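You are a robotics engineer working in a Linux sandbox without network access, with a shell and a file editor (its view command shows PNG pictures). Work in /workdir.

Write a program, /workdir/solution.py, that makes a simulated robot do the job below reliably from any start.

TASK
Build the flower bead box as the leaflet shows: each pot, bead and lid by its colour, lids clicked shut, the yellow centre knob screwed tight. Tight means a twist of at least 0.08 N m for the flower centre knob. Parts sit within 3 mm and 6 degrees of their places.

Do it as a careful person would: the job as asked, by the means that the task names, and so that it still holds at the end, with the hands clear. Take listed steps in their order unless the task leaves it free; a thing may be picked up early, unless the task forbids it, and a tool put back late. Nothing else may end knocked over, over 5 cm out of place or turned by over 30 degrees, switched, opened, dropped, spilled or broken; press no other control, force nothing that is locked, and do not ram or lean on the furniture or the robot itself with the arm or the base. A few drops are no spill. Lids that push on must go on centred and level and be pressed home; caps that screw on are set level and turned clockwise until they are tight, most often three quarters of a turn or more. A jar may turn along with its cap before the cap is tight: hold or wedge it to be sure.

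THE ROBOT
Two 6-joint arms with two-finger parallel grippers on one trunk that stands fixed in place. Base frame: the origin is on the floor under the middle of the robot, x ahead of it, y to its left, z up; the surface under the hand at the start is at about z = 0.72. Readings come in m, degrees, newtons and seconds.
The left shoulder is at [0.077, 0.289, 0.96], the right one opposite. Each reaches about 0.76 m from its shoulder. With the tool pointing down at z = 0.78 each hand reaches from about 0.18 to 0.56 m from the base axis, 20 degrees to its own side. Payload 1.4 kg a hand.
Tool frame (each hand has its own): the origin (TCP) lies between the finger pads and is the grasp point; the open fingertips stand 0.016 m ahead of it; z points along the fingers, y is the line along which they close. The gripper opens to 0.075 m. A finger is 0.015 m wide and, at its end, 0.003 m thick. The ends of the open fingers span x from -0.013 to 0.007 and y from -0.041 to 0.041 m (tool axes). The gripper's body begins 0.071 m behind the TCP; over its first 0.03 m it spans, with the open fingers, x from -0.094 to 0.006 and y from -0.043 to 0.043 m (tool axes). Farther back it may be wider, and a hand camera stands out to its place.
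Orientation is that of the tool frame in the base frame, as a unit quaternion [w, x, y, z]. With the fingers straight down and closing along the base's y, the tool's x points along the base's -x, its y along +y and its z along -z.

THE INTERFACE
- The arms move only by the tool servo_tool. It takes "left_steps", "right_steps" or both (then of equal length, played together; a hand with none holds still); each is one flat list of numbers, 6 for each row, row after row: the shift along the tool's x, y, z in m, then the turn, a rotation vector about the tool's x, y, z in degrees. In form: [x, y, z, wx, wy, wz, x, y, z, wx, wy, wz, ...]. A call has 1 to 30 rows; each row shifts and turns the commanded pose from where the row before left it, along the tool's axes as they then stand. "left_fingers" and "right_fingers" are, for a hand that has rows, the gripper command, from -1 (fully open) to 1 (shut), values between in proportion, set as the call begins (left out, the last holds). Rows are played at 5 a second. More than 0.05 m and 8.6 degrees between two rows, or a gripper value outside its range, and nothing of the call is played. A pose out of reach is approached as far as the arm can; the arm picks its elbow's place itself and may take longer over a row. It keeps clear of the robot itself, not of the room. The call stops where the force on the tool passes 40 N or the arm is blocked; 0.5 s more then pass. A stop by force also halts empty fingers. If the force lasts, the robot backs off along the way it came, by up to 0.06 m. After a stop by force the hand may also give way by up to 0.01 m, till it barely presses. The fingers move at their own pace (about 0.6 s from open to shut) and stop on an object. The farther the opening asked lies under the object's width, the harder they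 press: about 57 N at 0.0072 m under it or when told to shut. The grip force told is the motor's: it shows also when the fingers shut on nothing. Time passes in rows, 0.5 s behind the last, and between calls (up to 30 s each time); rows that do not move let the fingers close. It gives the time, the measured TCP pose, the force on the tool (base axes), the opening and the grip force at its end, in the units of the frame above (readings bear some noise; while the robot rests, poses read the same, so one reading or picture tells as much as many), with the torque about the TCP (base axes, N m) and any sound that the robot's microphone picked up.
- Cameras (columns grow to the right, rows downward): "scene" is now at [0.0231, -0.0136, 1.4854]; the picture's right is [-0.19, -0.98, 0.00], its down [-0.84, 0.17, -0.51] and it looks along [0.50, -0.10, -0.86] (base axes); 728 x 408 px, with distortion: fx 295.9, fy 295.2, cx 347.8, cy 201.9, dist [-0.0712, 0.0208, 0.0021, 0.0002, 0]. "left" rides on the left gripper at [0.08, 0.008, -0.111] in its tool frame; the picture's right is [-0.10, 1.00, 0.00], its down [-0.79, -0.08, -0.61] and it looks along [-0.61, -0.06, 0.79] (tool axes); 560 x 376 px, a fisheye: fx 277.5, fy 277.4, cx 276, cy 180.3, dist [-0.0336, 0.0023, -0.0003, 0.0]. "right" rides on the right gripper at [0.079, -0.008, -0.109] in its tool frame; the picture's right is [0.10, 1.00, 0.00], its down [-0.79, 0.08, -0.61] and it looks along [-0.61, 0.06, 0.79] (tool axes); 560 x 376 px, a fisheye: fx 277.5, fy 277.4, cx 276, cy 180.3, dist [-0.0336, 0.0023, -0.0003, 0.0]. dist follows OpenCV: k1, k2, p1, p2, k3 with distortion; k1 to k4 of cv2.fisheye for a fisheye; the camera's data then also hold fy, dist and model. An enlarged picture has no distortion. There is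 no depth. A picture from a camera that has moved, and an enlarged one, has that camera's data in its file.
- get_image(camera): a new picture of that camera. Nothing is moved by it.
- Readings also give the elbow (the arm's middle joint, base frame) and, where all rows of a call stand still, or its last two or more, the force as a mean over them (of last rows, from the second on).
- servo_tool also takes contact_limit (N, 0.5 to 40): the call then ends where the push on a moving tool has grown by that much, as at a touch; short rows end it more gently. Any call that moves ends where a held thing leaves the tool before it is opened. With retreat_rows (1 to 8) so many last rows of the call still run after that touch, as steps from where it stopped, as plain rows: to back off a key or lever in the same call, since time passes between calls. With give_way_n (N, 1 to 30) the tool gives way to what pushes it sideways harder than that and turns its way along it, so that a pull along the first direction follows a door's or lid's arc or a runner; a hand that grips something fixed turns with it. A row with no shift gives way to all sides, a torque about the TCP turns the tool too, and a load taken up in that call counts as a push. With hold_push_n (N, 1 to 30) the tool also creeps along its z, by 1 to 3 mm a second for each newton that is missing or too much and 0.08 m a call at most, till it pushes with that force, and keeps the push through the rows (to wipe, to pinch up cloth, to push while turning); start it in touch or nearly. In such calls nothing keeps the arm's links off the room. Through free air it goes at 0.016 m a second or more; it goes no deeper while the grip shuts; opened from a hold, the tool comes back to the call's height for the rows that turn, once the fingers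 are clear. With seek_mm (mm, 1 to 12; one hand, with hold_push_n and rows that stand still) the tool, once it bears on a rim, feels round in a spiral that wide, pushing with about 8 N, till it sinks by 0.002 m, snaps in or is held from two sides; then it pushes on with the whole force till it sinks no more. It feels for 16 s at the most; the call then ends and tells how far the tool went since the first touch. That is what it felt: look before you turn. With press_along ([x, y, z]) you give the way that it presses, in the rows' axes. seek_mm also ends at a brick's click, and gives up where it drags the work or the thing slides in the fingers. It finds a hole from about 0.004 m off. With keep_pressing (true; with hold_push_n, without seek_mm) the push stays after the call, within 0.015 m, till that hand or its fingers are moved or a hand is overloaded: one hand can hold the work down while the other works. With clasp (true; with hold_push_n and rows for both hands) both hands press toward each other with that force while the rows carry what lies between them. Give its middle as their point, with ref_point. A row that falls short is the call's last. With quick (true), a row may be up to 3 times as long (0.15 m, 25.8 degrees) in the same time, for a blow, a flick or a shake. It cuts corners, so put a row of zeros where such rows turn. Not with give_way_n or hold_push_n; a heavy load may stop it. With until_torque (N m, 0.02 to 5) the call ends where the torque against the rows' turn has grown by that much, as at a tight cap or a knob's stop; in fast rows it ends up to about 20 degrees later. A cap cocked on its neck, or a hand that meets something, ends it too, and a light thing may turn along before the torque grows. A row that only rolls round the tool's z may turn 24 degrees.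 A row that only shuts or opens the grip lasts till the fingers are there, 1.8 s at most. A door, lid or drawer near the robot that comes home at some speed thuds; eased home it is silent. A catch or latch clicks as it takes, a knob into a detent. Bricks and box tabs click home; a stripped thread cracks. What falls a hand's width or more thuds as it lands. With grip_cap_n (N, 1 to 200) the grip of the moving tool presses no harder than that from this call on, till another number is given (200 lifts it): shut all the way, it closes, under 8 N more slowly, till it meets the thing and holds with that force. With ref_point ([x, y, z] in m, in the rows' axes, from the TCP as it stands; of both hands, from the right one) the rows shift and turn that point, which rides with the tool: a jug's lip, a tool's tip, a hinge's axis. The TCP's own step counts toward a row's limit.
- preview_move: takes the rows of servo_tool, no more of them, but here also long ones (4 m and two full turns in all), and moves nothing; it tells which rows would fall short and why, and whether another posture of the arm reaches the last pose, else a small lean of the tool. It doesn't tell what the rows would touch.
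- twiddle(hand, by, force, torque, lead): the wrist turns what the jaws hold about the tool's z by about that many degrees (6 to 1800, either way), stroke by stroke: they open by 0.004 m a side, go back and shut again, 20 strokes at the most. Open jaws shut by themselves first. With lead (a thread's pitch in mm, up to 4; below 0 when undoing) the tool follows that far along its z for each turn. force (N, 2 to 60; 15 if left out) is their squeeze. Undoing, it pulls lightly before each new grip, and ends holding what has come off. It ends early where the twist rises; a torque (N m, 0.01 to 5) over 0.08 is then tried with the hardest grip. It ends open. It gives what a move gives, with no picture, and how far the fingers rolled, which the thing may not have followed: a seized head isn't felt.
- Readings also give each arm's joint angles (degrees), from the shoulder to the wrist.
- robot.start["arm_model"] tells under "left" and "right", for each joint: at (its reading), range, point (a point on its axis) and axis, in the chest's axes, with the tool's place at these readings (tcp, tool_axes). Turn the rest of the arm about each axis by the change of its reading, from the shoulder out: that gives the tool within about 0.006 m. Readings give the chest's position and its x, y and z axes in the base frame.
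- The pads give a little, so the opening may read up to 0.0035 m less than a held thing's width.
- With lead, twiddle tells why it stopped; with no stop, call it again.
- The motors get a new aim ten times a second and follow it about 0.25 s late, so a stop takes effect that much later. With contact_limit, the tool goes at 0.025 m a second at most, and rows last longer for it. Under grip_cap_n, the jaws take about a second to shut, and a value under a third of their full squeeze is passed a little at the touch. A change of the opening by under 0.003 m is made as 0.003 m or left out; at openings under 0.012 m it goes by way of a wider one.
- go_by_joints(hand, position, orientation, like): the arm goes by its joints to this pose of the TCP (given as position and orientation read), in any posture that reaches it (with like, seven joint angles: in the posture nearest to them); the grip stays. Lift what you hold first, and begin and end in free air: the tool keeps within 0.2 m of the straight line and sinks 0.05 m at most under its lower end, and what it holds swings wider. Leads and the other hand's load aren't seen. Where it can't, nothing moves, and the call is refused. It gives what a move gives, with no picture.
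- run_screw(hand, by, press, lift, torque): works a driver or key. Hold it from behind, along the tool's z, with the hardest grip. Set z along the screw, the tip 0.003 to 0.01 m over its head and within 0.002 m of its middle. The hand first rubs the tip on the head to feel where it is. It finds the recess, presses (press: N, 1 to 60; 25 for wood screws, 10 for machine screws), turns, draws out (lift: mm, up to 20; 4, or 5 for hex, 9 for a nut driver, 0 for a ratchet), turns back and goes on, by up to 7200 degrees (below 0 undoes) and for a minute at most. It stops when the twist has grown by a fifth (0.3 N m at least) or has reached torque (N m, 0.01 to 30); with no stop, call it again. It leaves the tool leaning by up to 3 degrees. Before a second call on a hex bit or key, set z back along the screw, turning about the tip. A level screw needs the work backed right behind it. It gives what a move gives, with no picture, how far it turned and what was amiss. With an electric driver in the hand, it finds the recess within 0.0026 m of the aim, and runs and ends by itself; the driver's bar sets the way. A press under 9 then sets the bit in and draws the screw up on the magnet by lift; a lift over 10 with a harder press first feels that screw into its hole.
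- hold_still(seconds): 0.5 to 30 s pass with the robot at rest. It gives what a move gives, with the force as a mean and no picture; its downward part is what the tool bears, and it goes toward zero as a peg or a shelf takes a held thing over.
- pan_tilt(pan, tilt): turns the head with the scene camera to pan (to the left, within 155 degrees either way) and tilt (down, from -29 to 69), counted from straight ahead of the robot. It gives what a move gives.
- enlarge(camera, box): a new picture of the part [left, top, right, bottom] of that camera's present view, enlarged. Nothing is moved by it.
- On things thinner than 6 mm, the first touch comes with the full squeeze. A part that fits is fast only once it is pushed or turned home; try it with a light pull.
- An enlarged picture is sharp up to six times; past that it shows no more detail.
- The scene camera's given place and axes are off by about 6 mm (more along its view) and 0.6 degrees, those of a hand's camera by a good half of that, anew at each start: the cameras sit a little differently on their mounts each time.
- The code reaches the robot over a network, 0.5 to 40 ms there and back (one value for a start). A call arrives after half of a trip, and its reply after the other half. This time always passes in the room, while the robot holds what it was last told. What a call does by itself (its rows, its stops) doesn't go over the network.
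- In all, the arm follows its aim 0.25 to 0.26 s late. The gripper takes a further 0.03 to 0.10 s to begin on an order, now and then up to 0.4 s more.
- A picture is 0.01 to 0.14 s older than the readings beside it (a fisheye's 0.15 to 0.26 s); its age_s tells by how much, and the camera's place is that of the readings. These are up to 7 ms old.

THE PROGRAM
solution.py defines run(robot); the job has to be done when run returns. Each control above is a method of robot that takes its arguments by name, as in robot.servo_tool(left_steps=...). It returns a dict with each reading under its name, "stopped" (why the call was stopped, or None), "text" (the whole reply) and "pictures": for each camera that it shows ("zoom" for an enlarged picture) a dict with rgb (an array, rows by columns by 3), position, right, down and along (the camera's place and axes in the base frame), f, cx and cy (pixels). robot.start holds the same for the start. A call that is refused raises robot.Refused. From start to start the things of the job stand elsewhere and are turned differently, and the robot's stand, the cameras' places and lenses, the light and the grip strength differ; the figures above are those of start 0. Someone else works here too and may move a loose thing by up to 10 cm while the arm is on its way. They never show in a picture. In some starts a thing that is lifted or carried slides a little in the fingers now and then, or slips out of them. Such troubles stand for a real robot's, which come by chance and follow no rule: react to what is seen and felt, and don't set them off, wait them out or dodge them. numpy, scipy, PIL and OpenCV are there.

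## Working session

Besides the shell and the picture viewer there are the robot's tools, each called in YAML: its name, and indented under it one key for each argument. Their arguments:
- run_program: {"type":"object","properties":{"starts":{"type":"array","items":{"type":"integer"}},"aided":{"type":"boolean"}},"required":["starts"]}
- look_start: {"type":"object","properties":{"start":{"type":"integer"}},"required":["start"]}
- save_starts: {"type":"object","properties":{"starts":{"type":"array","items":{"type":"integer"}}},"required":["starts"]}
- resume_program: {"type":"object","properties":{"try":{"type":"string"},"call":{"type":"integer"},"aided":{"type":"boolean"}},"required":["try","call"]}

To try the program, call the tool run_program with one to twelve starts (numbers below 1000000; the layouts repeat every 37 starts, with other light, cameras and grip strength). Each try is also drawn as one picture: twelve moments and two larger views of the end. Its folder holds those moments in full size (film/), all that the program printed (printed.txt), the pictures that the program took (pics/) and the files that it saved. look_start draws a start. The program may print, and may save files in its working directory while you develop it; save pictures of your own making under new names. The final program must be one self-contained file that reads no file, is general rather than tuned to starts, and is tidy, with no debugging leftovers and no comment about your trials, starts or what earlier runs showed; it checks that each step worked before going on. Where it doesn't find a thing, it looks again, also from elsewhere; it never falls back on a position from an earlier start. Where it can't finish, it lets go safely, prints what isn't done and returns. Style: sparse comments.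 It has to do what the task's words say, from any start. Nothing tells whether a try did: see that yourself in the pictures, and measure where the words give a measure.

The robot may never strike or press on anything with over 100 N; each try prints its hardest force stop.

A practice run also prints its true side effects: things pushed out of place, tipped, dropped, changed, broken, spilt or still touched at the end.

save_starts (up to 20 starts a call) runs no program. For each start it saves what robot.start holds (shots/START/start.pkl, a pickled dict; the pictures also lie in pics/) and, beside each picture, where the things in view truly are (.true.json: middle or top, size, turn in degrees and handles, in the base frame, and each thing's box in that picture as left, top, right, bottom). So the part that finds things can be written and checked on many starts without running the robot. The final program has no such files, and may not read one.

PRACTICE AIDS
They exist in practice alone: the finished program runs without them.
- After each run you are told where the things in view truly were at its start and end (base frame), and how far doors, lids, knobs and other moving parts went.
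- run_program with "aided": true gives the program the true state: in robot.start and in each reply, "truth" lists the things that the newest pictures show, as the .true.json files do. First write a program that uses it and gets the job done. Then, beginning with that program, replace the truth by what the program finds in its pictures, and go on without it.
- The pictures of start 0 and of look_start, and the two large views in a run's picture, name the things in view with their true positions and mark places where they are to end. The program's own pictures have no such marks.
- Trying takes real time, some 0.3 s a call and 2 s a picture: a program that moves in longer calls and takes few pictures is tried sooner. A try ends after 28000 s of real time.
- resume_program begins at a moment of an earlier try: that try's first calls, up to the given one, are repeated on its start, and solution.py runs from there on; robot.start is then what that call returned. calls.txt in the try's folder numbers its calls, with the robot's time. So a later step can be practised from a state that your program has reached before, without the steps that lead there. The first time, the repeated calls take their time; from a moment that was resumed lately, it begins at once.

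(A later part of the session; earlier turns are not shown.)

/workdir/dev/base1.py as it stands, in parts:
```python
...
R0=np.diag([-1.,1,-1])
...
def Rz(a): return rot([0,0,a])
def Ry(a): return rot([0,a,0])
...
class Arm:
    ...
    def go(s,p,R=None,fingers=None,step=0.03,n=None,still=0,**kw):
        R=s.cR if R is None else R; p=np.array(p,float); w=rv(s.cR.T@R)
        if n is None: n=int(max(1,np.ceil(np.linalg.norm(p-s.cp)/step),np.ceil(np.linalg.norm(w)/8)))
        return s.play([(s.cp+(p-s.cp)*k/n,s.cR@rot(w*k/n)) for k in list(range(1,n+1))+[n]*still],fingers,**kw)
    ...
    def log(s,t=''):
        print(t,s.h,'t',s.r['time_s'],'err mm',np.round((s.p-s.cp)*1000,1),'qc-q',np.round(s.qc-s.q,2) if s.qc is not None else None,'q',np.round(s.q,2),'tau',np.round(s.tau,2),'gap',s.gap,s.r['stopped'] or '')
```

run_program:
  starts: [3]

```text
start 3: the program ran to its end; ended at 82 s after 85 calls; force stops 0; side effects: none; picture: runs/005_start3/film.png
truly, at the start (base frame, m): flower box foot middle [0.526, -0.08, 0.751], turned -90.0 degrees; round bead middle [0.286, 0.045, 0.728], turned -175.0 degrees; petal pot middle [0.45, 0.203, 0.738], turned -120.0 degrees; petal pot middle [0.533, 0.233, 0.738], turned 77.0 degrees; round bead middle [0.371, -0.31, 0.728], turned -26.0 degrees; round bead middle [0.435, -0.195, 0.734], turned -90.0 degrees; petal pot middle [0.539, 0.162, 0.738], turned -105.0 degrees; petal pot middle [0.539, 0.073, 0.738], turned -70.0 degrees; round bead middle [0.453, 0.037, 0.734], turned 39.0 degrees; petal pot middle [0.43, 0.308, 0.738], turned 166.0 degrees; round bead middle [0.374, 0.189, 0.728], turned -75.0 degrees; petal lid middle [0.449, -0.307, 0.738], turned -75.0 degrees; petal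 lid middle [0.535, -0.412, 0.738], turned -125.0 degrees; petal lid middle [0.539, -0.234, 0.738], turned -100.0 degrees; petal lid middle [0.54, -0.323, 0.738], turned -65.0 degrees; petal lid middle [0.449, -0.388, 0.738], turned -110.0 degrees
truly, at the end (base frame, m): flower box foot middle [0.526, -0.08, 0.751], turned -90.0 degrees; round bead middle [0.286, 0.045, 0.728], turned -175.0 degrees; petal pot middle [0.45, 0.203, 0.738], turned -120.0 degrees; petal pot middle [0.533, 0.233, 0.738], turned 77.0 degrees; round bead middle [0.371, -0.31, 0.728], turned -26.0 degrees; round bead middle [0.435, -0.195, 0.734], turned -90.0 degrees; petal pot middle [0.539, 0.162, 0.738], turned -105.0 degrees; petal pot middle [0.539, 0.073, 0.738], turned -70.0 degrees; round bead middle [0.453, 0.037, 0.734], turned 39.0 degrees; petal pot middle [0.43, 0.308, 0.738], turned 166.0 degrees; round bead middle [0.374, 0.189, 0.728], turned -75.0 degrees; petal lid middle [0.449, -0.307, 0.738], turned -75.0 degrees; petal lid middle [0.535, -0.412, 0.738], turned -125.0 degrees; petal lid middle [0.539, -0.234, 0.738], turned -100.0 degrees; petal lid middle [0.54, -0.323, 0.738], turned -65.0 degrees; petal lid middle [0.449, -0.388, 0.738], turned -110.0 degrees
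.4 -3.2  2.1] qc-q [0.14 0.08 0.46 0.43 0.65 0.91] q [38.39 38.19 95.25 45.59 89.34 38.61] tau [ 0.03  0.04 -0.25 -0.3  -0.03 -0.05] gap 0.0749 
j5 2 left t 70.6 err mm [ 3.1 -3.4  1.8] qc-q [0.11 0.03 0.46 0.43 0.66 0.83] q [38.42 38.25 95.25 45.59 89.34 39.69] tau [ 0.09 -0.26  0.15  0.25 -0.08 -0.13] gap 0.0749 
j5 3 left t 71.5 err mm [ 3.2 -3.1  1.8] qc-q [0.15 0.04 0.45 0.43 0.67 0.94] q [38.38 38.24 95.26 45.58 89.33 40.59] tau [-0.38 -0.2  -0.39 -0.27  0.14 -0.12] gap 0.0749 
j5 3 left t 72.4 err mm [ 3.  -3.2  1.5] qc-q [ 0.13 -0.02  0.46  0.43  0.68  0.83] q [38.4  38.29 95.25 45.58 89.32 40.7 ] tau [ 0.03 -0.12 -0.09 -0.07 -0.07 -0.06] gap 0.0749 
j5 2.5 left t 73.3 err mm [ 3.1 -3.5  1.5] qc-q [ 0.14 -0.01  0.45  0.43  0.67  0.33] q [38.39 38.29 95.26 45.59 89.32 40.69] tau [ 0.08 -0.37 -0.4  -0.19 -0.09 -0.03] gap 0.0749 
j5 2 left t 74.3 err mm [ 3.1 -3.7  1.6] qc-q [ 0.16  0.03  0.41  0.43  0.67 -0.1 ] q [38.37 38.25 95.3  45.59 89.32 40.63] tau [-0.06 -0.29 -0.26 -0.09 -0.08  0.02] gap 0.0749 
j5 1.5 left t 75.2 err mm [ 2.9 -4.2  1.6] qc-q [ 0.12  0.03  0.41  0.43  0.68 -0.57] q [38.41 38.25 95.29 45.59 89.32 40.6 ] tau [ 0.06  0.08 -0.55 -0.58 -0.05  0.11] gap 0.0749 
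j5 1 left t 76.1 err mm [ 3.  -4.1  1.8] qc-q [ 0.16  0.06  0.4   0.42  0.71 -0.67] q [38.37 38.21 95.31 45.59 89.29 40.2 ] tau [-0.55 -0.19 -0.38 -0.3   0.15  0.06] gap 0.0749 
j5 0.5 left t 77.0 err mm [ 2.6 -4.3  1.8] qc-q [ 0.11  0.03  0.44  0.33  0.68 -0.83] q [38.42 38.24 95.27 45.69 89.32 39.86] tau [-0.45  0.05  0.13  0.05  0.12  0.02] gap 0.0749 
j5 0 left t 78.0 err mm [ 2.1 -4.1  1.7] qc-q [ 0.08  0.02  0.42  0.28  0.7  -0.6 ] q [38.45 38.26 95.29 45.74 89.3  39.12] tau [-0.05  0.28  0.76  0.47 -0.01 -0.02] gap 0.0749 
j5 -1 left t 78.9 err mm [ 2.6 -4.2  1.4] qc-q [ 0.09  0.    0.42  0.36  0.6  -0.79] q [38.44 38.28 95.29 45.66 89.4  38.31] tau [-0.09 -0.25 -0.61 -0.43 -0.1   0.14] gap 0.0749 
j5 -2 left t 79.8 err mm [ 2.4 -4.4  1.4] qc-q [ 0.03 -0.02  0.44  0.34  0.59 -0.86] q [38.5  38.29 95.27 45.68 89.41 37.38] tau [-0.18 -0.88 -1.24 -0.64 -0.14  0.18] gap 0.0749 
j5 -2 left t 80.7 err mm [ 2.3 -4.2  1.5] qc-q [ 0.04  0.02  0.4   0.33  0.58 -0.75] q [38.5  38.25 95.31 45.68 89.42 37.27] tau [-0.33 -0.29 -0.81 -0.59  0.    0.11] gap 0.0749 
j5 0 left t 81.7 err mm [ 2.1 -2.2  1.7] qc-q [0.12 0.03 0.41 0.17 0.59 0.92] q [38.42 38.25 95.3  45.84 89.41 37.6 ] tau [ 0.13 -0.07  0.23  0.18 -0.04 -0.12] gap 0.0749 
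[-0.0001 -0.      0.0004  0.0007 -0.0002 -0.0001]
```

```bash
cd /workdir; cut -c1-190 runs/005_start3/printed.txt | sed 's/left t//; s/gap.*//' | grep -v '^right\|^chest' | head -92
```

```text
start  0.0 err mm [-0.2  0.   0.1] qc-q [ 0.    0.03 -0.03 -0.01 -0.03 -0.01] q [-29.44   5.57  97.69  77.36  90.28 -28.68] tau [-0.18  0.07 -0.04 -0.12  0.13 -0.02] 
[-0.0003 -0.      0.0003 -0.0015  0.0003  0.0017]
a  4.0 err mm [-4.7  3.6  4.7] qc-q [ 0.24  1.35 -1.23 -0.36  0.7   0.72] q [38.29 36.93 96.94 46.38 89.3  37.81] tau [ 0.34  1.01  2.85  2.   -0.08 -0.25] 
[-0.0002  0.0002 -0.0003 -0.0006 -0.0002  0.0006] time_s: 4.0
left_position: [0.3253, 0.0536, 0.8047]
left_orientation: [-0.005, 0.004, 1.0, -0.004]
left_wrist_force: [-6.5, 4.9, 0.8]
left_mean force: [-5.74, 4.6, 0.79]
left_moment: [-0.01, 0.03, -0.04]
left_finger_
left_grip_force: 0.1
left_joint angles: [38.3, 36.9, 0.0, 96.9, 46.4, 89.3, 37.8]
left_elbow: [0.2001, 0.1892, 1.1711]
left joints allow a turn about the tool's z of: [160.0, -80.0]
head pan, tilt: [-2.1, 60.8]
j0 1  4.9 err mm [-2.3  2.7  5.8] qc-q [ 0.36  1.33 -0.86 -0.37  0.71  0.62] q [39.17 36.95 96.57 46.39 89.29 37.91] tau [-0.1   0.79  2.43  1.74  0.1  -0.31] 
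j0 2  5.8 err mm [-2.3  2.2  5.8] qc-q [ 0.28  1.29 -0.78 -0.39  0.64  0.43] q [40.26 36.99 96.49 46.41 89.36 38.09] tau [ 0.03  0.34  1.29  1.01  0.01 -0.21] 
j0 3  6.7 err mm [-1.8  2.2  6.1] qc-q [ 0.34  1.29 -0.71 -0.43  0.68  0.43] q [41.2  36.99 96.42 46.44 89.31 38.1 ] tau [-0.2   0.35  1.81  1.45  0.07 -0.28] 
j0 3  7.7 err mm [-1.8  2.1  6.1] qc-q [ 0.33  1.28 -0.7  -0.42  0.69  0.42] q [41.2  36.99 96.41 46.44 89.31 38.1 ] tau [-0.21  0.49  1.64  1.24  0.1  -0.22] 
j0 2.5  8.6 err mm [-3.6  0.8  6. ] qc-q [ 0.01  1.26 -0.7  -0.5   0.71  0.45] q [41.02 37.02 96.41 46.52 89.28 38.08] tau [ 0.5   0.34  2.3   1.89 -0.23 -0.21] 
j0 2  9.5 err mm [-4.8 -0.9  5.9] qc-q [-0.36  1.26 -0.69 -0.4   0.62  0.41] q [40.89 37.02 96.4  46.42 89.37 38.11] tau [ 0.36 -0.09  1.15  1.1  -0.18 -0.16] 
j0 1.5  10.4 err mm [-4.8 -0.6  5.8] qc-q [-0.31  1.25 -0.72 -0.41  0.64  0.5 ] q [40.34 37.02 96.42 46.42 89.36 38.02] tau [ 0.33  0.56  1.99  1.52 -0.16 -0.17] 
j0 1  11.3 err mm [-4.5 -0.7  5.7] qc-q [-0.31  1.22 -0.68 -0.38  0.61  0.52] q [39.84 37.06 96.39 46.4  89.39 38.  ] tau [ 0.7   0.57  2.04  1.54 -0.31 -0.17] 
j0 0.5  12.3 err mm [-4.  -0.9  5.9] qc-q [-0.27  1.2  -0.59 -0.41  0.6   0.51] q [39.3  37.08 96.3  46.42 89.4  38.02] tau [ 0.9   0.37  1.56  1.23 -0.41 -0.12] 
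j0 0  13.2 err mm [-4.9 -1.2  5.8] qc-q [-0.37  1.22 -0.67 -0.41  0.68  0.53] q [38.9  37.06 96.38 46.43 89.31 37.99] tau [ 0.61  0.84  2.6   1.87 -0.22 -0.21] 
j0 -1  14.1 err mm [-4.1 -0.4  5.7] qc-q [-0.2   1.21 -0.67 -0.41  0.63  0.54] q [37.73 37.07 96.38 46.42 89.37 37.98] tau [ 0.51  1.05  2.91  2.02 -0.18 -0.26] 
j0 -2  15.0 err mm [-4.7 -0.7  5.5] qc-q [-0.29  1.21 -0.74 -0.37  0.64  0.6 ] q [36.82 37.06 96.45 46.39 89.36 37.93] tau [ 0.59  1.07  3.06  2.12 -0.24 -0.23] 
j0 -2  16.0 err mm [-4.6 -0.7  5.4] qc-q [-0.28  1.17 -0.69 -0.39  0.63  0.6 ] q [36.81 37.1  96.4  46.41 89.36 37.92] tau [ 0.24  0.75  2.4   1.7  -0.08 -0.24] 
j0 0  16.9 err mm [-1.2  2.1  5.5] qc-q [ 0.37  1.12 -0.56 -0.41  0.63  0.56] q [38.16 37.15 96.27 46.43 89.37 37.97] tau [ 0.01  0.92  2.83  2.01  0.05 -0.33] 
j1 1  17.8 err mm [-0.3  0.8  7.9] qc-q [ 0.34  1.53 -0.57 -0.32  0.69  0.54] q [38.2  37.74 96.28 46.34 89.31 37.98] tau [-0.25  0.31  1.61  1.33  0.06 -0.2 ] 
j1 2  18.7 err mm [-1.4  1.3  6.3] qc-q [ 0.3   1.25 -0.59 -0.4   0.7   0.53] q [38.23 39.02 96.3  46.41 89.3  38.  ] tau [ 0.1   0.72  2.28  1.63 -0.06 -0.21] 
j1 3  19.7 err mm [-0.6  0.5  7.5] qc-q [ 0.28  1.5  -0.63 -0.26  0.7   0.52] q [38.25 39.78 96.34 46.28 89.29 38.  ] tau [-0.01  0.23  1.73  1.45 -0.02 -0.21] 
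j1 3  20.6 err mm [-0.6  0.5  7.5] qc-q [ 0.28  1.48 -0.61 -0.28  0.71  0.52] q [38.25 39.8  96.32 46.3  89.29 38.  ] tau [ 0.44  0.35  1.79  1.45 -0.25 -0.14] 
j1 2.5  21.5 err mm [-1.5  1.2  5.1] qc-q [ 0.29  1.01 -0.52 -0.37  0.7   0.52] q [38.24 39.76 96.22 46.38 89.29 38.  ] tau [ 0.44  1.17  2.77  1.81 -0.11 -0.22] 
j1 2  22.4 err mm [-1.8  1.7  2.8] qc-q [ 0.3   0.55 -0.37 -0.39  0.67  0.53] q [38.23 39.72 96.08 46.4  89.32 38.  ] tau [-0.25  1.05  2.56  1.66  0.16 -0.27] 
j1 1.5  23.4 err mm [-2.5  2.4  0.1] qc-q [ 0.29  0.07 -0.3  -0.39  0.63  0.53] q [38.24 39.7  96.01 46.41 89.37 38.  ] tau [ 0.01  0.47  0.94  0.6  -0.05 -0.12] 
j1 1  24.3 err mm [-3.8  3.3 -2.7] qc-q [ 0.27 -0.41 -0.28 -0.46  0.61  0.52] q [38.26 39.69 95.99 46.48 89.39 38.  ] tau [ 0.11  1.03  1.67  0.89 -0.01 -0.18] 
j1 0.5  25.2 err mm [-4.3  3.6 -5.1] qc-q [ 0.27 -0.85 -0.18 -0.45  0.64  0.52] q [38.26 39.63 95.89 46.46 89.36 38.01] tau [-0.19  0.85  0.94  0.36  0.13 -0.12] 
j1 0  26.1 err mm [-5.1  4.4 -7.7] qc-q [ 0.26 -1.3  -0.16 -0.45  0.59  0.52] q [38.27 39.58 95.87 46.47 89.41 38.01] tau [-0.42  0.5  -0.27 -0.54  0.14 -0.01] 
j1 -1  27.1 err mm [ -6.8   5.8 -12.4] qc-q [ 0.25 -2.12 -0.08 -0.58  0.56  0.51] q [38.28 39.39 95.79 46.59 89.43 38.01] tau [-0.44  1.07  0.13 -0.52  0.21 -0.  ] 
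j1 -2  28.0 err mm [ -5.6   5.  -10.9] qc-q [ 0.26 -1.83 -0.08 -0.48  0.53  0.46] q [38.27 38.11 95.79 46.49 89.47 38.07] tau [-0.39  0.58 -0.98 -1.2   0.17  0.06] 
j1 -2  28.9 err mm [ -5.5   4.9 -10.7] qc-q [ 0.25 -1.82 -0.04 -0.5   0.5   0.45] q [38.28 38.1  95.75 46.52 89.5  38.07] tau [-0.42  0.65 -0.58 -0.88  0.2   0.03] 
j1 0  29.8 err mm [-1.9  1.5  0.5] qc-q [ 0.24  0.05 -0.12 -0.4   0.63  0.5 ] q [38.29 38.22 95.83 46.42 89.36 38.02] tau [ 0.02  0.33  0.83  0.56 -0.02 -0.1 ] 
j2 1  30.7 err mm [ 2.9 -2.6  3.4] qc-q [ 0.2   0.05  0.83 -0.36  0.62  0.47] q [38.33 38.22 95.88 46.37 89.38 38.05] tau [-0.45 -0.66 -1.51 -0.93  0.11  0.07] 
j2 2  31.7 err mm [ 3.7 -3.1  3.5] qc-q [ 0.16 -0.03  1.05 -0.42  0.48  0.46] q [38.37 38.31 96.66 46.44 89.52 38.06] tau [-0.15 -0.75 -0.88 -0.35 -0.08  0.  ] 
j2 3  32.6 err mm [ 2.  -2.   2.5] qc-q [ 0.2  -0.04  0.74 -0.43  0.62  0.43] q [38.33 38.32 97.97 46.44 89.37 38.09] tau [-0.17 -0.39 -1.42 -1.    0.02  0.06] 
j2 3  33.5 err mm [ 1.8 -1.8  2.5] qc-q [ 0.19 -0.04  0.72 -0.46  0.59  0.43] q [38.34 38.31 97.99 46.48 89.4  38.1 ] tau [ 0.03 -0.61 -0.93 -0.43 -0.16  0.07] 
j2 2.5  34.4 err mm [-0.7  0.1  1.2] qc-q [ 0.18 -0.03  0.22 -0.46  0.6   0.42] q [38.35 38.3  97.99 46.48 89.4  38.1 ] tau [-0.16  0.01  0.    0.04  0.05 -0.02] 
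j2 2  35.4 err mm [-3.2  2.1 -0.3] qc-q [ 0.16 -0.03 -0.27 -0.46  0.52  0.41] q [38.37 38.3  97.98 46.48 89.47 38.11] tau [-0.09  0.38  0.9   0.62  0.05 -0.12] 
j2 1.5  36.3 err mm [-3.6  3.1 -0.6] qc-q [ 0.21 -0.01 -0.39 -0.5   0.48  0.43] q [38.32 38.29 97.6  46.51 89.52 38.09] tau [ 0.11  1.35  2.73  1.68  0.03 -0.26] 
j2 1  37.2 err mm [-5.5  4.5 -1.7] qc-q [ 0.21  0.03 -0.79 -0.47  0.49  0.43] q [38.33 38.25 97.5  46.49 89.51 38.09] tau [-0.37  0.72  1.15  0.62  0.18 -0.14] 
j2 0.5  38.1 err mm [-3.7  3.  -0.7] qc-q [ 0.19  0.03 -0.46 -0.43  0.49  0.47] q [38.34 38.24 96.67 46.45 89.51 38.06] tau [ 0.35  1.12  2.15  1.31 -0.12 -0.15] 
j2 0  39.0 err mm [-5.5  4.7 -2.1] qc-q [ 0.21  0.04 -0.88 -0.38  0.47  0.43] q [38.32 38.24 96.59 46.39 89.53 38.09] tau [-0.22  1.14  1.55  0.75  0.15 -0.15] 
j2 -1  40.0 err mm [-4.9  4.2 -1.8] qc-q [ 0.21  0.05 -0.77 -0.38  0.47  0.42] q [38.32 38.22 95.48 46.39 89.53 38.1 ] tau [-0.26  1.14  1.81  0.99  0.13 -0.14] 
j2 -2  40.9 err mm [-6.1  5.5 -2.8] qc-q [ 0.22  0.11 -1.14 -0.29  0.4   0.43] q [38.31 38.17 94.85 46.31 89.59 38.1 ] tau [ 0.29  1.28  1.88  1.01 -0.02 -0.19] 
j2 -2  41.8 err mm [-6.   5.4 -2.7] qc-q [ 0.2   0.1  -1.1  -0.31  0.38  0.43] q [38.33 38.18 94.81 46.32 89.62 38.1 ] tau [-0.13  1.04  1.82  1.07  0.11 -0.19] 
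j2 0  42.9 err mm [ 2.7 -2.   2.8] qc-q [ 0.17  0.03  0.71 -0.27  0.41  0.41] q [38.36 38.24 95.   46.29 89.59 38.12] tau [-0.28 -0.82 -1.38 -0.75  0.01  0.07] 
j3 1  43.9 err mm [ 5.3 -3.6  2.4] qc-q [0.25 0.02 0.72 0.43 0.49 0.44] q [38.28 38.25 94.99 46.59 89.51 38.08] tau [-0.26 -0.4  -0.66 -0.41  0.06 -0.01] 
j3 2  44.8 err mm [ 5.4 -4.3  1.9] qc-q [0.18 0.04 0.64 0.68 0.49 0.46] q [38.35 38.24 95.06 47.34 89.5  38.06] tau [ 0.01 -0.11 -0.32 -0.29 -0.06  0.  ] 
j3 3  45.7 err mm [ 6.  -5.2  2. ] qc-q [0.14 0.09 0.63 0.93 0.51 0.45] q [38.39 38.19 95.08 48.09 89.49 38.08] tau [-0.05 -0.69 -1.27 -0.8  -0.08  0.08] 
j3 3  46.6 err mm [ 6.  -5.1  2. ] qc-q [0.16 0.08 0.63 0.9  0.53 0.46] q [38.37 38.2  95.08 48.11 89.46 38.07] tau [ 0.02 -0.57 -0.84 -0.48 -0.02  0.03] 
j3 2.5  47.5 err mm [ 4.1 -3.6  2.3] qc-q [0.15 0.06 0.62 0.34 0.52 0.41] q [38.38 38.21 95.09 48.17 89.48 38.11] tau [-0.62 -0.65 -0.99 -0.53  0.21 -0.05] 
j3 2  48.5 err mm [ 2.7 -2.4  2.6] qc-q [ 0.15  0.08  0.61 -0.08  0.48  0.46] q [38.38 38.2  95.1  48.09 89.52 38.07] tau [-0.4  -0.53 -1.12 -0.7   0.1   0.05] 
j3 1.5  49.4 err mm [ 0.9 -1.   2.9] qc-q [ 0.15  0.06  0.6  -0.6   0.51  0.46] q [38.38 38.21 95.11 48.11 89.49 38.06] tau [-0.21  0.    0.24  0.2   0.04 -0.06] 
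j3 1  50.3 err mm [-0.  -0.3  3.1] qc-q [ 0.16  0.06  0.6  -0.88  0.52  0.41] q [38.37 38.22 95.11 47.89 89.48 38.11] tau [ 0.1  -0.4  -0.83 -0.44 -0.09  0.  ] 
j3 0.5  51.2 err mm [ 0.5 -0.5  3. ] qc-q [ 0.14  0.05  0.62 -0.77  0.43  0.45] q [38.39 38.22 95.09 47.29 89.57 38.07] tau [-0.32 -0.62 -0.92 -0.46  0.    0.04] 
j3 0  52.1 err mm [-0.7  0.8  3.1] qc-q [ 0.21  0.04  0.6  -1.17  0.47  0.43] q [38.33 38.24 95.11 47.19 89.53 38.1 ] tau [-0.26 -0.07  0.02  0.09  0.12 -0.06] 
j3 -1  53.1 err mm [-0.2 -0.1  2.9] qc-q [ 0.1   0.03  0.62 -0.95  0.37  0.43] q [38.43 38.25 95.09 45.97 89.63 38.1 ] tau [-0.38 -0.87 -1.14 -0.47  0.05 -0.02] 
j3 -2  54.0 err mm [-0.8  0.6  2.8] qc-q [ 0.16  0.01  0.6  -1.14  0.43  0.4 ] q [38.37 38.27 95.11 45.15 89.57 38.12] tau [-0.26 -0.49 -0.21  0.13  0.07 -0.03] 
j3 -2  54.9 err mm [-0.8  0.6  2.8] qc-q [ 0.16  0.03  0.57 -1.09  0.43  0.4 ] q [38.37 38.25 95.14 45.11 89.57 38.12] tau [-0.27 -0.2  -0.19 -0.04  0.12 -0.06] 
j3 0  55.8 err mm [ 4.9 -3.9  2.2] qc-q [0.16 0.07 0.58 0.6  0.47 0.46] q [38.37 38.21 95.13 45.42 89.53 38.06] tau [ 0.12 -0.41 -0.75 -0.51 -0.09 -0.01] 
j4 1  56.8 err mm [ 4.  -4.5  2. ] qc-q [0.12 0.02 0.58 0.54 0.68 0.33] q [38.42 38.26 95.13 45.48 90.32 38.19] tau [-0.02 -0.56 -0.83 -0.47 -0.09  0.02] 
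j4 2  57.7 err mm [ 3.6 -4.6  2.2] qc-q [0.12 0.05 0.56 0.49 0.81 0.34] q [38.41 38.23 95.15 45.52 91.19 38.18] tau [-0.38 -0.57 -1.23 -0.84  0.09 -0.  ] 
j4 3  58.6 err mm [ 3.4 -4.7  1.9] qc-q [ 0.15 -0.04  0.63  0.42  0.96  0.41] q [38.39 38.31 95.08 45.59 92.03 38.11] tau [-0.06 -0.19 -0.24 -0.15 -0.05 -0.  ] 
j4 3  59.5 err mm [ 3.4 -4.6  1.9] qc-q [ 0.13 -0.03  0.62  0.42  0.91  0.4 ] q [38.4  38.31 95.09 45.6  92.09 38.12] tau [-0.24 -0.12 -0.44 -0.37  0.03 -0.04] 
j4 2.5  60.4 err mm [ 4.1 -4.   1.8] qc-q [ 0.1  -0.    0.6   0.45  0.5   0.33] q [38.43 38.28 95.11 45.56 92.   38.19] tau [-0.14 -0.61 -1.13 -0.72  0.02 -0.06] 
j4 2  61.4 err mm [ 4.8 -2.8  1.6] qc-q [ 0.13 -0.01  0.57  0.45  0.08  0.34] q [38.4  38.29 95.14 45.57 91.91 38.18] tau [-0.22 -0.17 -0.04 -0.02  0.14 -0.03] 
j4 1.5  62.3 err mm [ 5.3 -1.9  1.5] qc-q [ 0.05  0.    0.56  0.43 -0.42  0.36] q [38.48 38.27 95.15 45.58 91.92 38.16] tau [-0.07 -0.29 -0.32 -0.17  0.05 -0.02] 
j4 1  63.2 err mm [ 5.7 -0.8  1.3] qc-q [ 0.08  0.01  0.52  0.4  -0.77  0.32] q [38.45 38.26 95.19 45.61 91.77 38.2 ] tau [ 0.   -0.02 -0.22 -0.22  0.11 -0.06] 
j4 0.5  64.1 err mm [ 5.9 -0.9  1.2] qc-q [ 0.07  0.03  0.52  0.45 -0.81  0.31] q [38.46 38.25 95.19 45.57 91.31 38.21] tau [-0.36 -0.43 -0.71 -0.44  0.23  0.  ] 
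j4 0  65.0 err mm [ 6.2 -0.8  1.3] qc-q [ 0.11  0.05  0.5   0.5  -0.79  0.33] q [38.42 38.23 95.21 45.52 90.79 38.19] tau [-0.05 -0.55 -1.37 -0.97  0.07  0.11] 
j4 -1  66.0 err mm [ 5.9 -0.9  1.2] qc-q [ 0.17  0.03  0.49  0.49 -0.58  0.35] q [38.36 38.25 95.22 45.53 89.57 38.18] tau [-0.35 -0.4  -0.7  -0.42  0.23  0.02] 
j4 -2  66.9 err mm [ 6.6 -0.3  0.9] qc-q [ 0.07  0.04  0.5   0.52 -1.11  0.36] q [38.46 38.24 95.21 45.5  89.1  38.16] tau [-0.22 -0.87 -1.37 -0.78  0.16  0.04] 
j4 -2  67.8 err mm [ 6.5 -0.3  0.9] qc-q [ 0.06  0.04  0.49  0.51 -1.1   0.36] q [38.47 38.23 95.22 45.5  89.1  38.17] tau [-0.39 -0.7  -1.   -0.54  0.24 -0.01] 
j4 0  68.7 err mm [ 3.5 -4.   2.1] qc-q [0.13 0.05 0.52 0.43 0.69 0.33] q [38.4  38.22 95.18 45.59 89.31 38.19] tau [-0.22 -0.51 -0.8  -0.47  0.03  0.01] 
j5 1  69.7 err mm [ 3.4 -3.2  2.1] qc-q [0.14 0.08 0.46 0.43 0.65 0.91] q [38.39 38.19 95.25 45.59 89.34 38.61] tau [ 0.03  0.04 -0.25 -0.3  -0.03 -0.05] 
j5 2  70.6 err mm [ 3.1 -3.4  1.8] qc-q [0.11 0.03 0.46 0.43 0.66 0.83] q [38.42 38.25 95.25 45.59 89.34 39.69] tau [ 0.09 -0.26  0.15  0.25 -0.08 -0.13] 
j5 3  71.5 err mm [ 3.2 -3.1  1.8] qc-q [0.15 0.04 0.45 0.43 0.67 0.94] q [38.38 38.24 95.26 45.58 89.33 40.59] tau [-0.38 -0.2  -0.39 -0.27  0.14 -0.12] 
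j5 3  72.4 err mm [ 3.  -3.2  1.5] qc-q [ 0.13 -0.02  0.46  0.43  0.68  0.83] q [38.4  38.29 95.25 45.58 89.32 40.7 ] tau [ 0.03 -0.12 -0.09 -0.07 -0.07 -0.06] 
j5 2.5  73.3 err mm [ 3.1 -3.5  1.5] qc-q [ 0.14 -0.01  0.45  0.43  0.67  0.33] q [38.39 38.29 95.26 45.59 89.32 40.69] tau [ 0.08 -0.37 -0.4  -0.19 -0.09 -0.03] 
j5 2  74.3 err mm [ 3.1 -3.7  1.6] qc-q [ 0.16  0.03  0.41  0.43  0.67 -0.1 ] q [38.37 38.25 95.3  45.59 89.32 40.63] tau [-0.06 -0.29 -0.26 -0.09 -0.08  0.02] 
j5 1.5  75.2 err mm [ 2.9 -4.2  1.6] qc-q [ 0.12  0.03  0.41  0.43  0.68 -0.57] q [38.41 38.25 95.29 45.59 89.32 40.6 ] tau [ 0.06  0.08 -0.55 -0.58 -0.05  0.11] 
```

```bash
cd /workdir; cat dev/base1.py > solution.py; cat >> solution.py <<'E'
out={}
def run(robot):
    L=Arm(robot,'left'); R=Arm(robot,'right')
    def shoot(a,n,P,pad=1.2,box=None):
        r=robot.get_image(camera=a.h); p=r['pictures'][a.h]; p['tcp']=(a.p,a.R,a.q); out[n+'_full']=p
        if box is None:
            T=r['truth']; T=T['things'] if isinstance(T,dict) else T
            t=min(T,key=lambda t:np.linalg.norm(np.array(t['centre'][:2])-P[:2])); b=t['box']
            c=np.array([b[0]+b[2],b[1]+b[3]])/2; h=max(b[2]-b[0],b[3]-b[1],40)/2*pad
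            box=[int(max(0,c[0]-h)),int(max(0,c[1]-h)),int(min(559,c[0]+h)),int(min(375,c[1]+h))]
        r=robot.enlarge(camera=a.h,box=box); p=r['pictures']['zoom']; out[n]=p; Image.fromarray(p['rgb']).save(n+'.png'); print(n,box,p['f'],p['rgb'].shape)
    def view(a,P,yaw,tilt,dist,lift=0):
        Rm=Rz(yaw)@Ry(-tilt)@R0
        cam=np.array([0.08,0.008 if a.h=='left' else -0.008,-0.111]); d=np.array([-0.30,0,0.954])
        p=np.array(P)-Rm@(cam+d*dist)
        if np.linalg.norm(p-a.cp)>0.03: a.go(a.cp+[0,0,0.04])
        a.go(p,Rm,still=3); a.log('view')
    print(robot.start['truth'] if 'truth' in robot.start else None)
    pot=np.array([0.45,0.203,0.738])
    for i,(yaw,tilt) in enumerate([(0,0),(0,15),(60,0),(-60,0),(-100,0)]):
        view(L,pot,yaw,tilt,0.17); shoot(L,f'pot{i}',pot)
    bead=np.array([0.374,0.189,0.728])
    for i,(yaw,tilt) in enumerate([(0,0),(0,-17),(0,35)]):
        view(L,bead,yaw,tilt,0.17); shoot(L,f'bead{i}',bead)
    L.go(L.cp+[0,0,0.08]); L.go([0.3,0.35,0.9],R0)
    lid=np.array([0.449,-0.307,0.738])
    for i,(yaw,tilt) in enumerate([(0,0),(0,35),(60,20),(-60,0)]):
        view(R,lid,yaw,tilt,0.17); shoot(R,f'lid{i}',lid)
    kn=np.array([0.455,-0.465,0.738])
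    for i,(yaw,tilt) in enumerate([(0,0),(0,35)]):
        view(R,kn,yaw,tilt,0.17); shoot(R,f'knob{i}',kn,box=[200,20,360,180])
    foot=np.array([0.526,-0.08,0.74])
    for i,(yaw,tilt) in enumerate([(25,12),(25,40),(70,25),(-20,25)]):
        view(R,foot,yaw,tilt,0.21); shoot(R,f'foot{i}',foot,1.05)
        if i<2:
            shoot(R,f'footc{i}',foot,0.3)
            shoot(R,f'footd{i}',foot,box=[200,10,300,110])
    pickle.dump(out,open('out.pkl','wb'))
E
cat > mont.py <<'E'
import sys
from PIL import Image
def mont(files,cols,out='/workdir/m.png',size=None):
    ims=[Image.open(f).convert('RGB') for f in files]
    if size: ims=[i.resize((size,int(size*i.height/i.width)),Image.LANCZOS) for i in ims]
    w=max(i.width for i in ims); h=max(i.height for i in ims)
    W=Image.new('RGB',(w*cols,h*((len(ims)+cols-1)//cols)))
    for k,i in enumerate(ims): W.paste(i,((k%cols)*w,(k//cols)*h))
    W.save(out)
if __name__=='__main__':
    a=sys.argv[1].split(':')
    mont(sys.argv[2:],int(a[0]),size=int(a[1]) if len(a)>1 else None)
E
```

```text
(no output)
```

run_program:
  starts: [3]
  aided: true

```text
start 3: the program crashed; ended at 5 s after 3 calls; force stops 0; side effects: none; picture: runs/006_start3/film.png
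truly, at the start (base frame, m): flower box foot middle [0.526, -0.08, 0.751], turned -90.0 degrees; round bead middle [0.286, 0.045, 0.728], turned -175.0 degrees; petal pot middle [0.45, 0.203, 0.738], turned -120.0 degrees; petal pot middle [0.533, 0.233, 0.738], turned 77.0 degrees; round bead middle [0.371, -0.31, 0.728], turned -26.0 degrees; round bead middle [0.435, -0.195, 0.734], turned -90.0 degrees; petal pot middle [0.539, 0.162, 0.738], turned -105.0 degrees; petal pot middle [0.539, 0.073, 0.738], turned -70.0 degrees; round bead middle [0.453, 0.037, 0.734], turned 39.0 degrees; petal pot middle [0.43, 0.308, 0.738], turned 166.0 degrees; round bead middle [0.374, 0.189, 0.728], turned -75.0 degrees; petal lid middle [0.449, -0.307, 0.738], turned -75.0 degrees; petal lid middle [0.535, -0.412, 0.738], turned -125.0 degrees; petal lid middle [0.539, -0.234, 0.738], turned -100.0 degrees; petal lid middle [0.54, -0.323, 0.738], turned -65.0 degrees; petal lid middle [0.449, -0.388, 0.738], turned -110.0 degrees
truly, at the end (base frame, m): flower box foot middle [0.526, -0.08, 0.751], turned -90.0 degrees; round bead middle [0.286, 0.045, 0.728], turned -175.0 degrees; petal pot middle [0.458, 0.232, 0.738], turned -119.0 degrees; petal pot middle [0.533, 0.233, 0.738], turned 77.0 degrees; round bead middle [0.371, -0.31, 0.728], turned -26.0 degrees; round bead middle [0.435, -0.195, 0.734], turned -90.0 degrees; petal pot middle [0.539, 0.162, 0.738], turned -105.0 degrees; petal pot middle [0.539, 0.073, 0.738], turned -70.0 degrees; round bead middle [0.453, 0.037, 0.734], turned 39.0 degrees; petal pot middle [0.43, 0.308, 0.738], turned 166.0 degrees; round bead middle [0.374, 0.189, 0.728], turned -75.0 degrees; petal lid middle [0.449, -0.307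, 0.738], turned -75.0 degrees; petal lid middle [0.535, -0.412, 0.738], turned -125.0 degrees; petal lid middle [0.539, -0.234, 0.738], turned -100.0 degrees; petal lid middle [0.54, -0.323, 0.738], turned -65.0 degrees; petal lid middle [0.449, -0.388, 0.738], turned -110.0 degrees
round bead', 'centre': [0.371, -0.31, 0.728], 'size': [0.019, 0.019, 0.016], 'yaw': -26.0, 'tilt': 0, 'foot_top_z': [0.72, 0.736]}, {'name': 'round bead', 'centre': [0.435, -0.195, 0.734], 'size': [0.019, 0.019, 0.016], 'yaw': -90.0, 'tilt': 0, 'foot_top_z': [0.726, 0.742]}, {'name': 'petal pot', 'centre': [0.539, 0.162, 0.738], 'size': [0.046, 0.058, 0.024], 'yaw': -105.0, 'tilt': 0, 'foot_top_z': [0.726, 0.75]}, {'name': 'petal pot', 'centre': [0.539, 0.073, 0.738], 'size': [0.046, 0.058, 0.024], 'yaw': -70.0, 'tilt': 0, 'foot_top_z': [0.726, 0.75]}, {'name': 'round bead', 'centre': [0.453, 0.037, 0.734], 'size': [0.019, 0.019, 0.016], 'yaw': 39.0, 'tilt': 0, 'foot_top_z': [0.726, 0.742]}, {'name': 'petal pot', 'centre': [0.43, 0.308, 0.738], 'size': [0.046, 0.058, 0.024], 'yaw': 166.0, 'tilt': 0, 'foot_top_z': [0.726, 0.75]}, {'name': 'round bead', 'centre': [0.374, 0.189, 0.728], 'size': [0.019, 0.019, 0.016], 'yaw': -75.0, 'tilt': 0, 'foot_top_z': [0.72, 0.736]}, {'name': 'petal lid', 'centre': [0.449, -0.307, 0.738], 'size': [0.046, 0.058, 0.024], 'yaw': -75.0, 'tilt': 0, 'foot_top_z': [0.726, 0.749]}, {'name': 'petal lid', 'centre': [0.535, -0.412, 0.738], 'size': [0.046, 0.058, 0.024], 'yaw': -125.0, 'tilt': 0, 'foot_top_z': [0.726, 0.749]}, {'name': 'petal lid', 'centre': [0.539, -0.234, 0.738], 'size': [0.046, 0.058, 0.024], 'yaw': -100.0, 'tilt': 0, 'foot_top_z': [0.726, 0.749]}, {'name': 'petal lid', 'centre': [0.54, -0.323, 0.738], 'size': [0.046, 0.058, 0.024], 'yaw': -65.0, 'tilt':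 0, 'foot_top_z': [0.726, 0.749]}, {'name': 'petal lid', 'centre': [0.449, -0.388, 0.738], 'size': [0.046, 0.058, 0.024], 'yaw': -110.0, 'tilt': 0, 'foot_top_z': [0.726, 0.749]}]
view left t 4.9 err mm [1.3 0.6 4.2] qc-q [ 0.19  1.2  -1.1   0.92  0.38  0.77] q [12.6  53.82 68.79 56.38 89.61 12.01] tau [ 0.07  1.08  2.49  1.96 -0.05 -0.16] gap 0.0749 
Traceback (most recent call last):
  File "solution.py", line 80, in run
    view(L,pot,yaw,tilt,0.17); shoot(L,f'pot{i}',pot)
                               ~~~~~^^^^^^^^^^^^^^^^^
  File "solution.py", line 67, in shoot
    t=min(T,key=lambda t:np.linalg.norm(np.array(t['centre'][:2])-P[:2])); b=t['box']
                                                                             ~^^^^^^^
KeyError: 'box'
```

View /workdir/runs/006_start3/film.png

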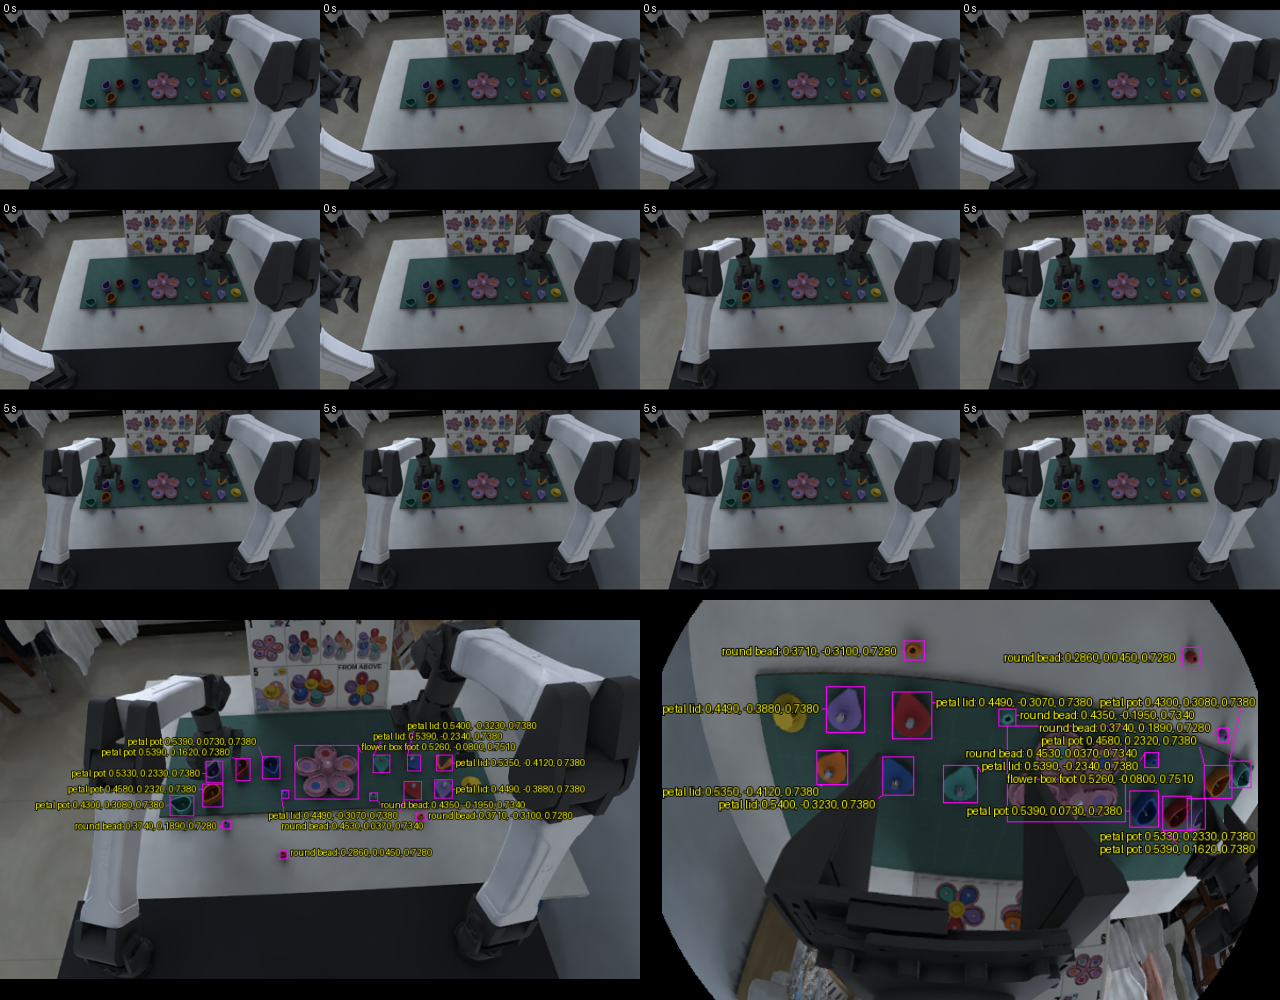

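```bash
cd /workdir; cat > dev/cam1.py <<'E'
class Cam:
    def __init__(s,p):
        s.rgb=p['rgb']; s.t=np.array(p['position'],float); U,_,V=np.linalg.svd(np.array([p['right'],p['down'],p['along']]).T); s.R=U@V
        s.f=np.array([p['f'],p.get('fy',p['f'])]); s.c=np.array([p['cx'],p['cy']]); s.model=p.get('model'); s.k=p.get('dist')
    def pix(s,X):
        X=np.asarray(X,float)
        if s.model=='fisheye':
            r=np.hypot(X[...,0],X[...,1])+1e-12; th=np.arctan2(r,X[...,2]); k=s.k; t2=th*th
            u=X[...,:2]*(th*(1+t2*(k[0]+t2*(k[1]+t2*(k[2]+t2*k[3]))))/r)[...,None]
        else:
            u=X[...,:2]/np.maximum(X[...,2:],1e-3)
            if s.model=='radial':
                k=s.k; x,y=u[...,0],u[...,1]; r2=x*x+y*y; g=1+r2*(k[0]+r2*(k[1]+r2*k[4]))
                u=np.stack([x*g+2*k[2]*x*y+k[3]*(r2+2*x*x),y*g+k[2]*(r2+2*y*y)+2*k[3]*x*y],-1)
        return u*s.f+s.c
    def proj(s,P): return s.pix((np.asarray(P,float)-s.t)@s.R)
E
cat dev/base1.py dev/cam1.py > solution.py; cat >> solution.py <<'E'
out={}
def run(robot):
    L=Arm(robot,'left'); R=Arm(robot,'right')
    def shoot(a,n,P,size,pad=1.3,off=(0,0)):
        r=robot.get_image(camera=a.h); p=r['pictures'][a.h]; p['tcp']=(a.p,a.R,a.q); p['truth']=r['truth']; out[n+'_full']=p
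        T=r['truth']; T=T['things'] if isinstance(T,dict) else T
        t=min(T,key=lambda t:np.linalg.norm(np.array(t['centre'][:2])-P[:2]))
        if 'knob' not in n: P=np.array(t['centre'])
        C=Cam(p); c=C.proj(P); h=size/2/np.linalg.norm(P-C.t)*277
        hsv=cv2.cvtColor(p['rgb'],cv2.COLOR_RGB2HSV).astype(int)
        m=((hsv[...,1]>70)&(hsv[...,2]>35)&((hsv[...,0]<70)|(hsv[...,0]>100))).astype(np.uint8)
        k,lab,st,cen=cv2.connectedComponentsWithStats(m)
        cand=[i for i in range(1,k) if st[i,4]>0.6*h*h]
        c0=c
        if cand:
            i=min(cand,key=lambda i:np.linalg.norm(cen[i]-c))
            if np.linalg.norm(cen[i]-c)<50: c=st[i,:2]+st[i,2:4]/2
        c=c+np.array(off)*h; h=max(h*pad,25)
        box=[int(max(0,c[0]-h)),int(max(0,c[1]-h)),int(min(559,c[0]+h)),int(min(375,c[1]+h))]
        r=robot.enlarge(camera=a.h,box=box); p=r['pictures']['zoom']; out[n]=p; Image.fromarray(p['rgb']).save(n+'.png'); print(n,c0,c,box,p['f'],p['rgb'].shape)
    def view(a,P,yaw,tilt,dist,lift=0):
        Rm=Rz(yaw)@Ry(-tilt)@R0
        cam=np.array([0.08,0.008 if a.h=='left' else -0.008,-0.111]); d=np.array([-0.30,0,0.954])
        p=np.array(P)-Rm@(cam+d*dist)
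        if np.linalg.norm(p-a.cp)>0.03: a.go(a.cp+[0,0,0.04])
        a.go(p,Rm,still=3); a.log('view')
    pot=np.array([0.45,0.21,0.738])
    for i,(yaw,tilt) in enumerate([(0,0),(0,25),(60,0),(-60,0),(-100,0)]):
        view(L,pot,yaw,tilt,0.18); shoot(L,f'pot{i}',pot,0.06)
    bead=np.array([0.374,0.189,0.728])
    for i,(yaw,tilt) in enumerate([(0,0),(0,-17),(0,35)]):
        view(L,bead,yaw,tilt,0.17); shoot(L,f'bead{i}',bead,0.02)
    L.go(L.cp+[0,0,0.08]); L.go([0.3,0.35,0.9],R0)
    lid=np.array([0.449,-0.307,0.738])
    for i,(yaw,tilt) in enumerate([(0,0),(0,35),(60,20),(-60,0)]):
        view(R,lid,yaw,tilt,0.18); shoot(R,f'lid{i}',lid,0.06)
    kn=np.array([0.455,-0.465,0.738])
    for i,(yaw,tilt) in enumerate([(0,0),(0,35)]):
        view(R,kn,yaw,tilt,0.18); shoot(R,f'knob{i}',kn,0.06)
    foot=np.array([0.526,-0.08,0.74])
    for i,(yaw,tilt) in enumerate([(25,12),(25,40),(70,25),(-20,25)]):
        view(R,foot,yaw,tilt,0.22); shoot(R,f'foot{i}',foot,0.18,1.05)
        if i<2:
            shoot(R,f'footc{i}',foot,0.18,0.35)
            shoot(R,f'footd{i}',foot,0.18,0.4,(0.2,-0.5))
    pickle.dump(out,open('out.pkl','wb'))
E
```

```text
(no output)
```

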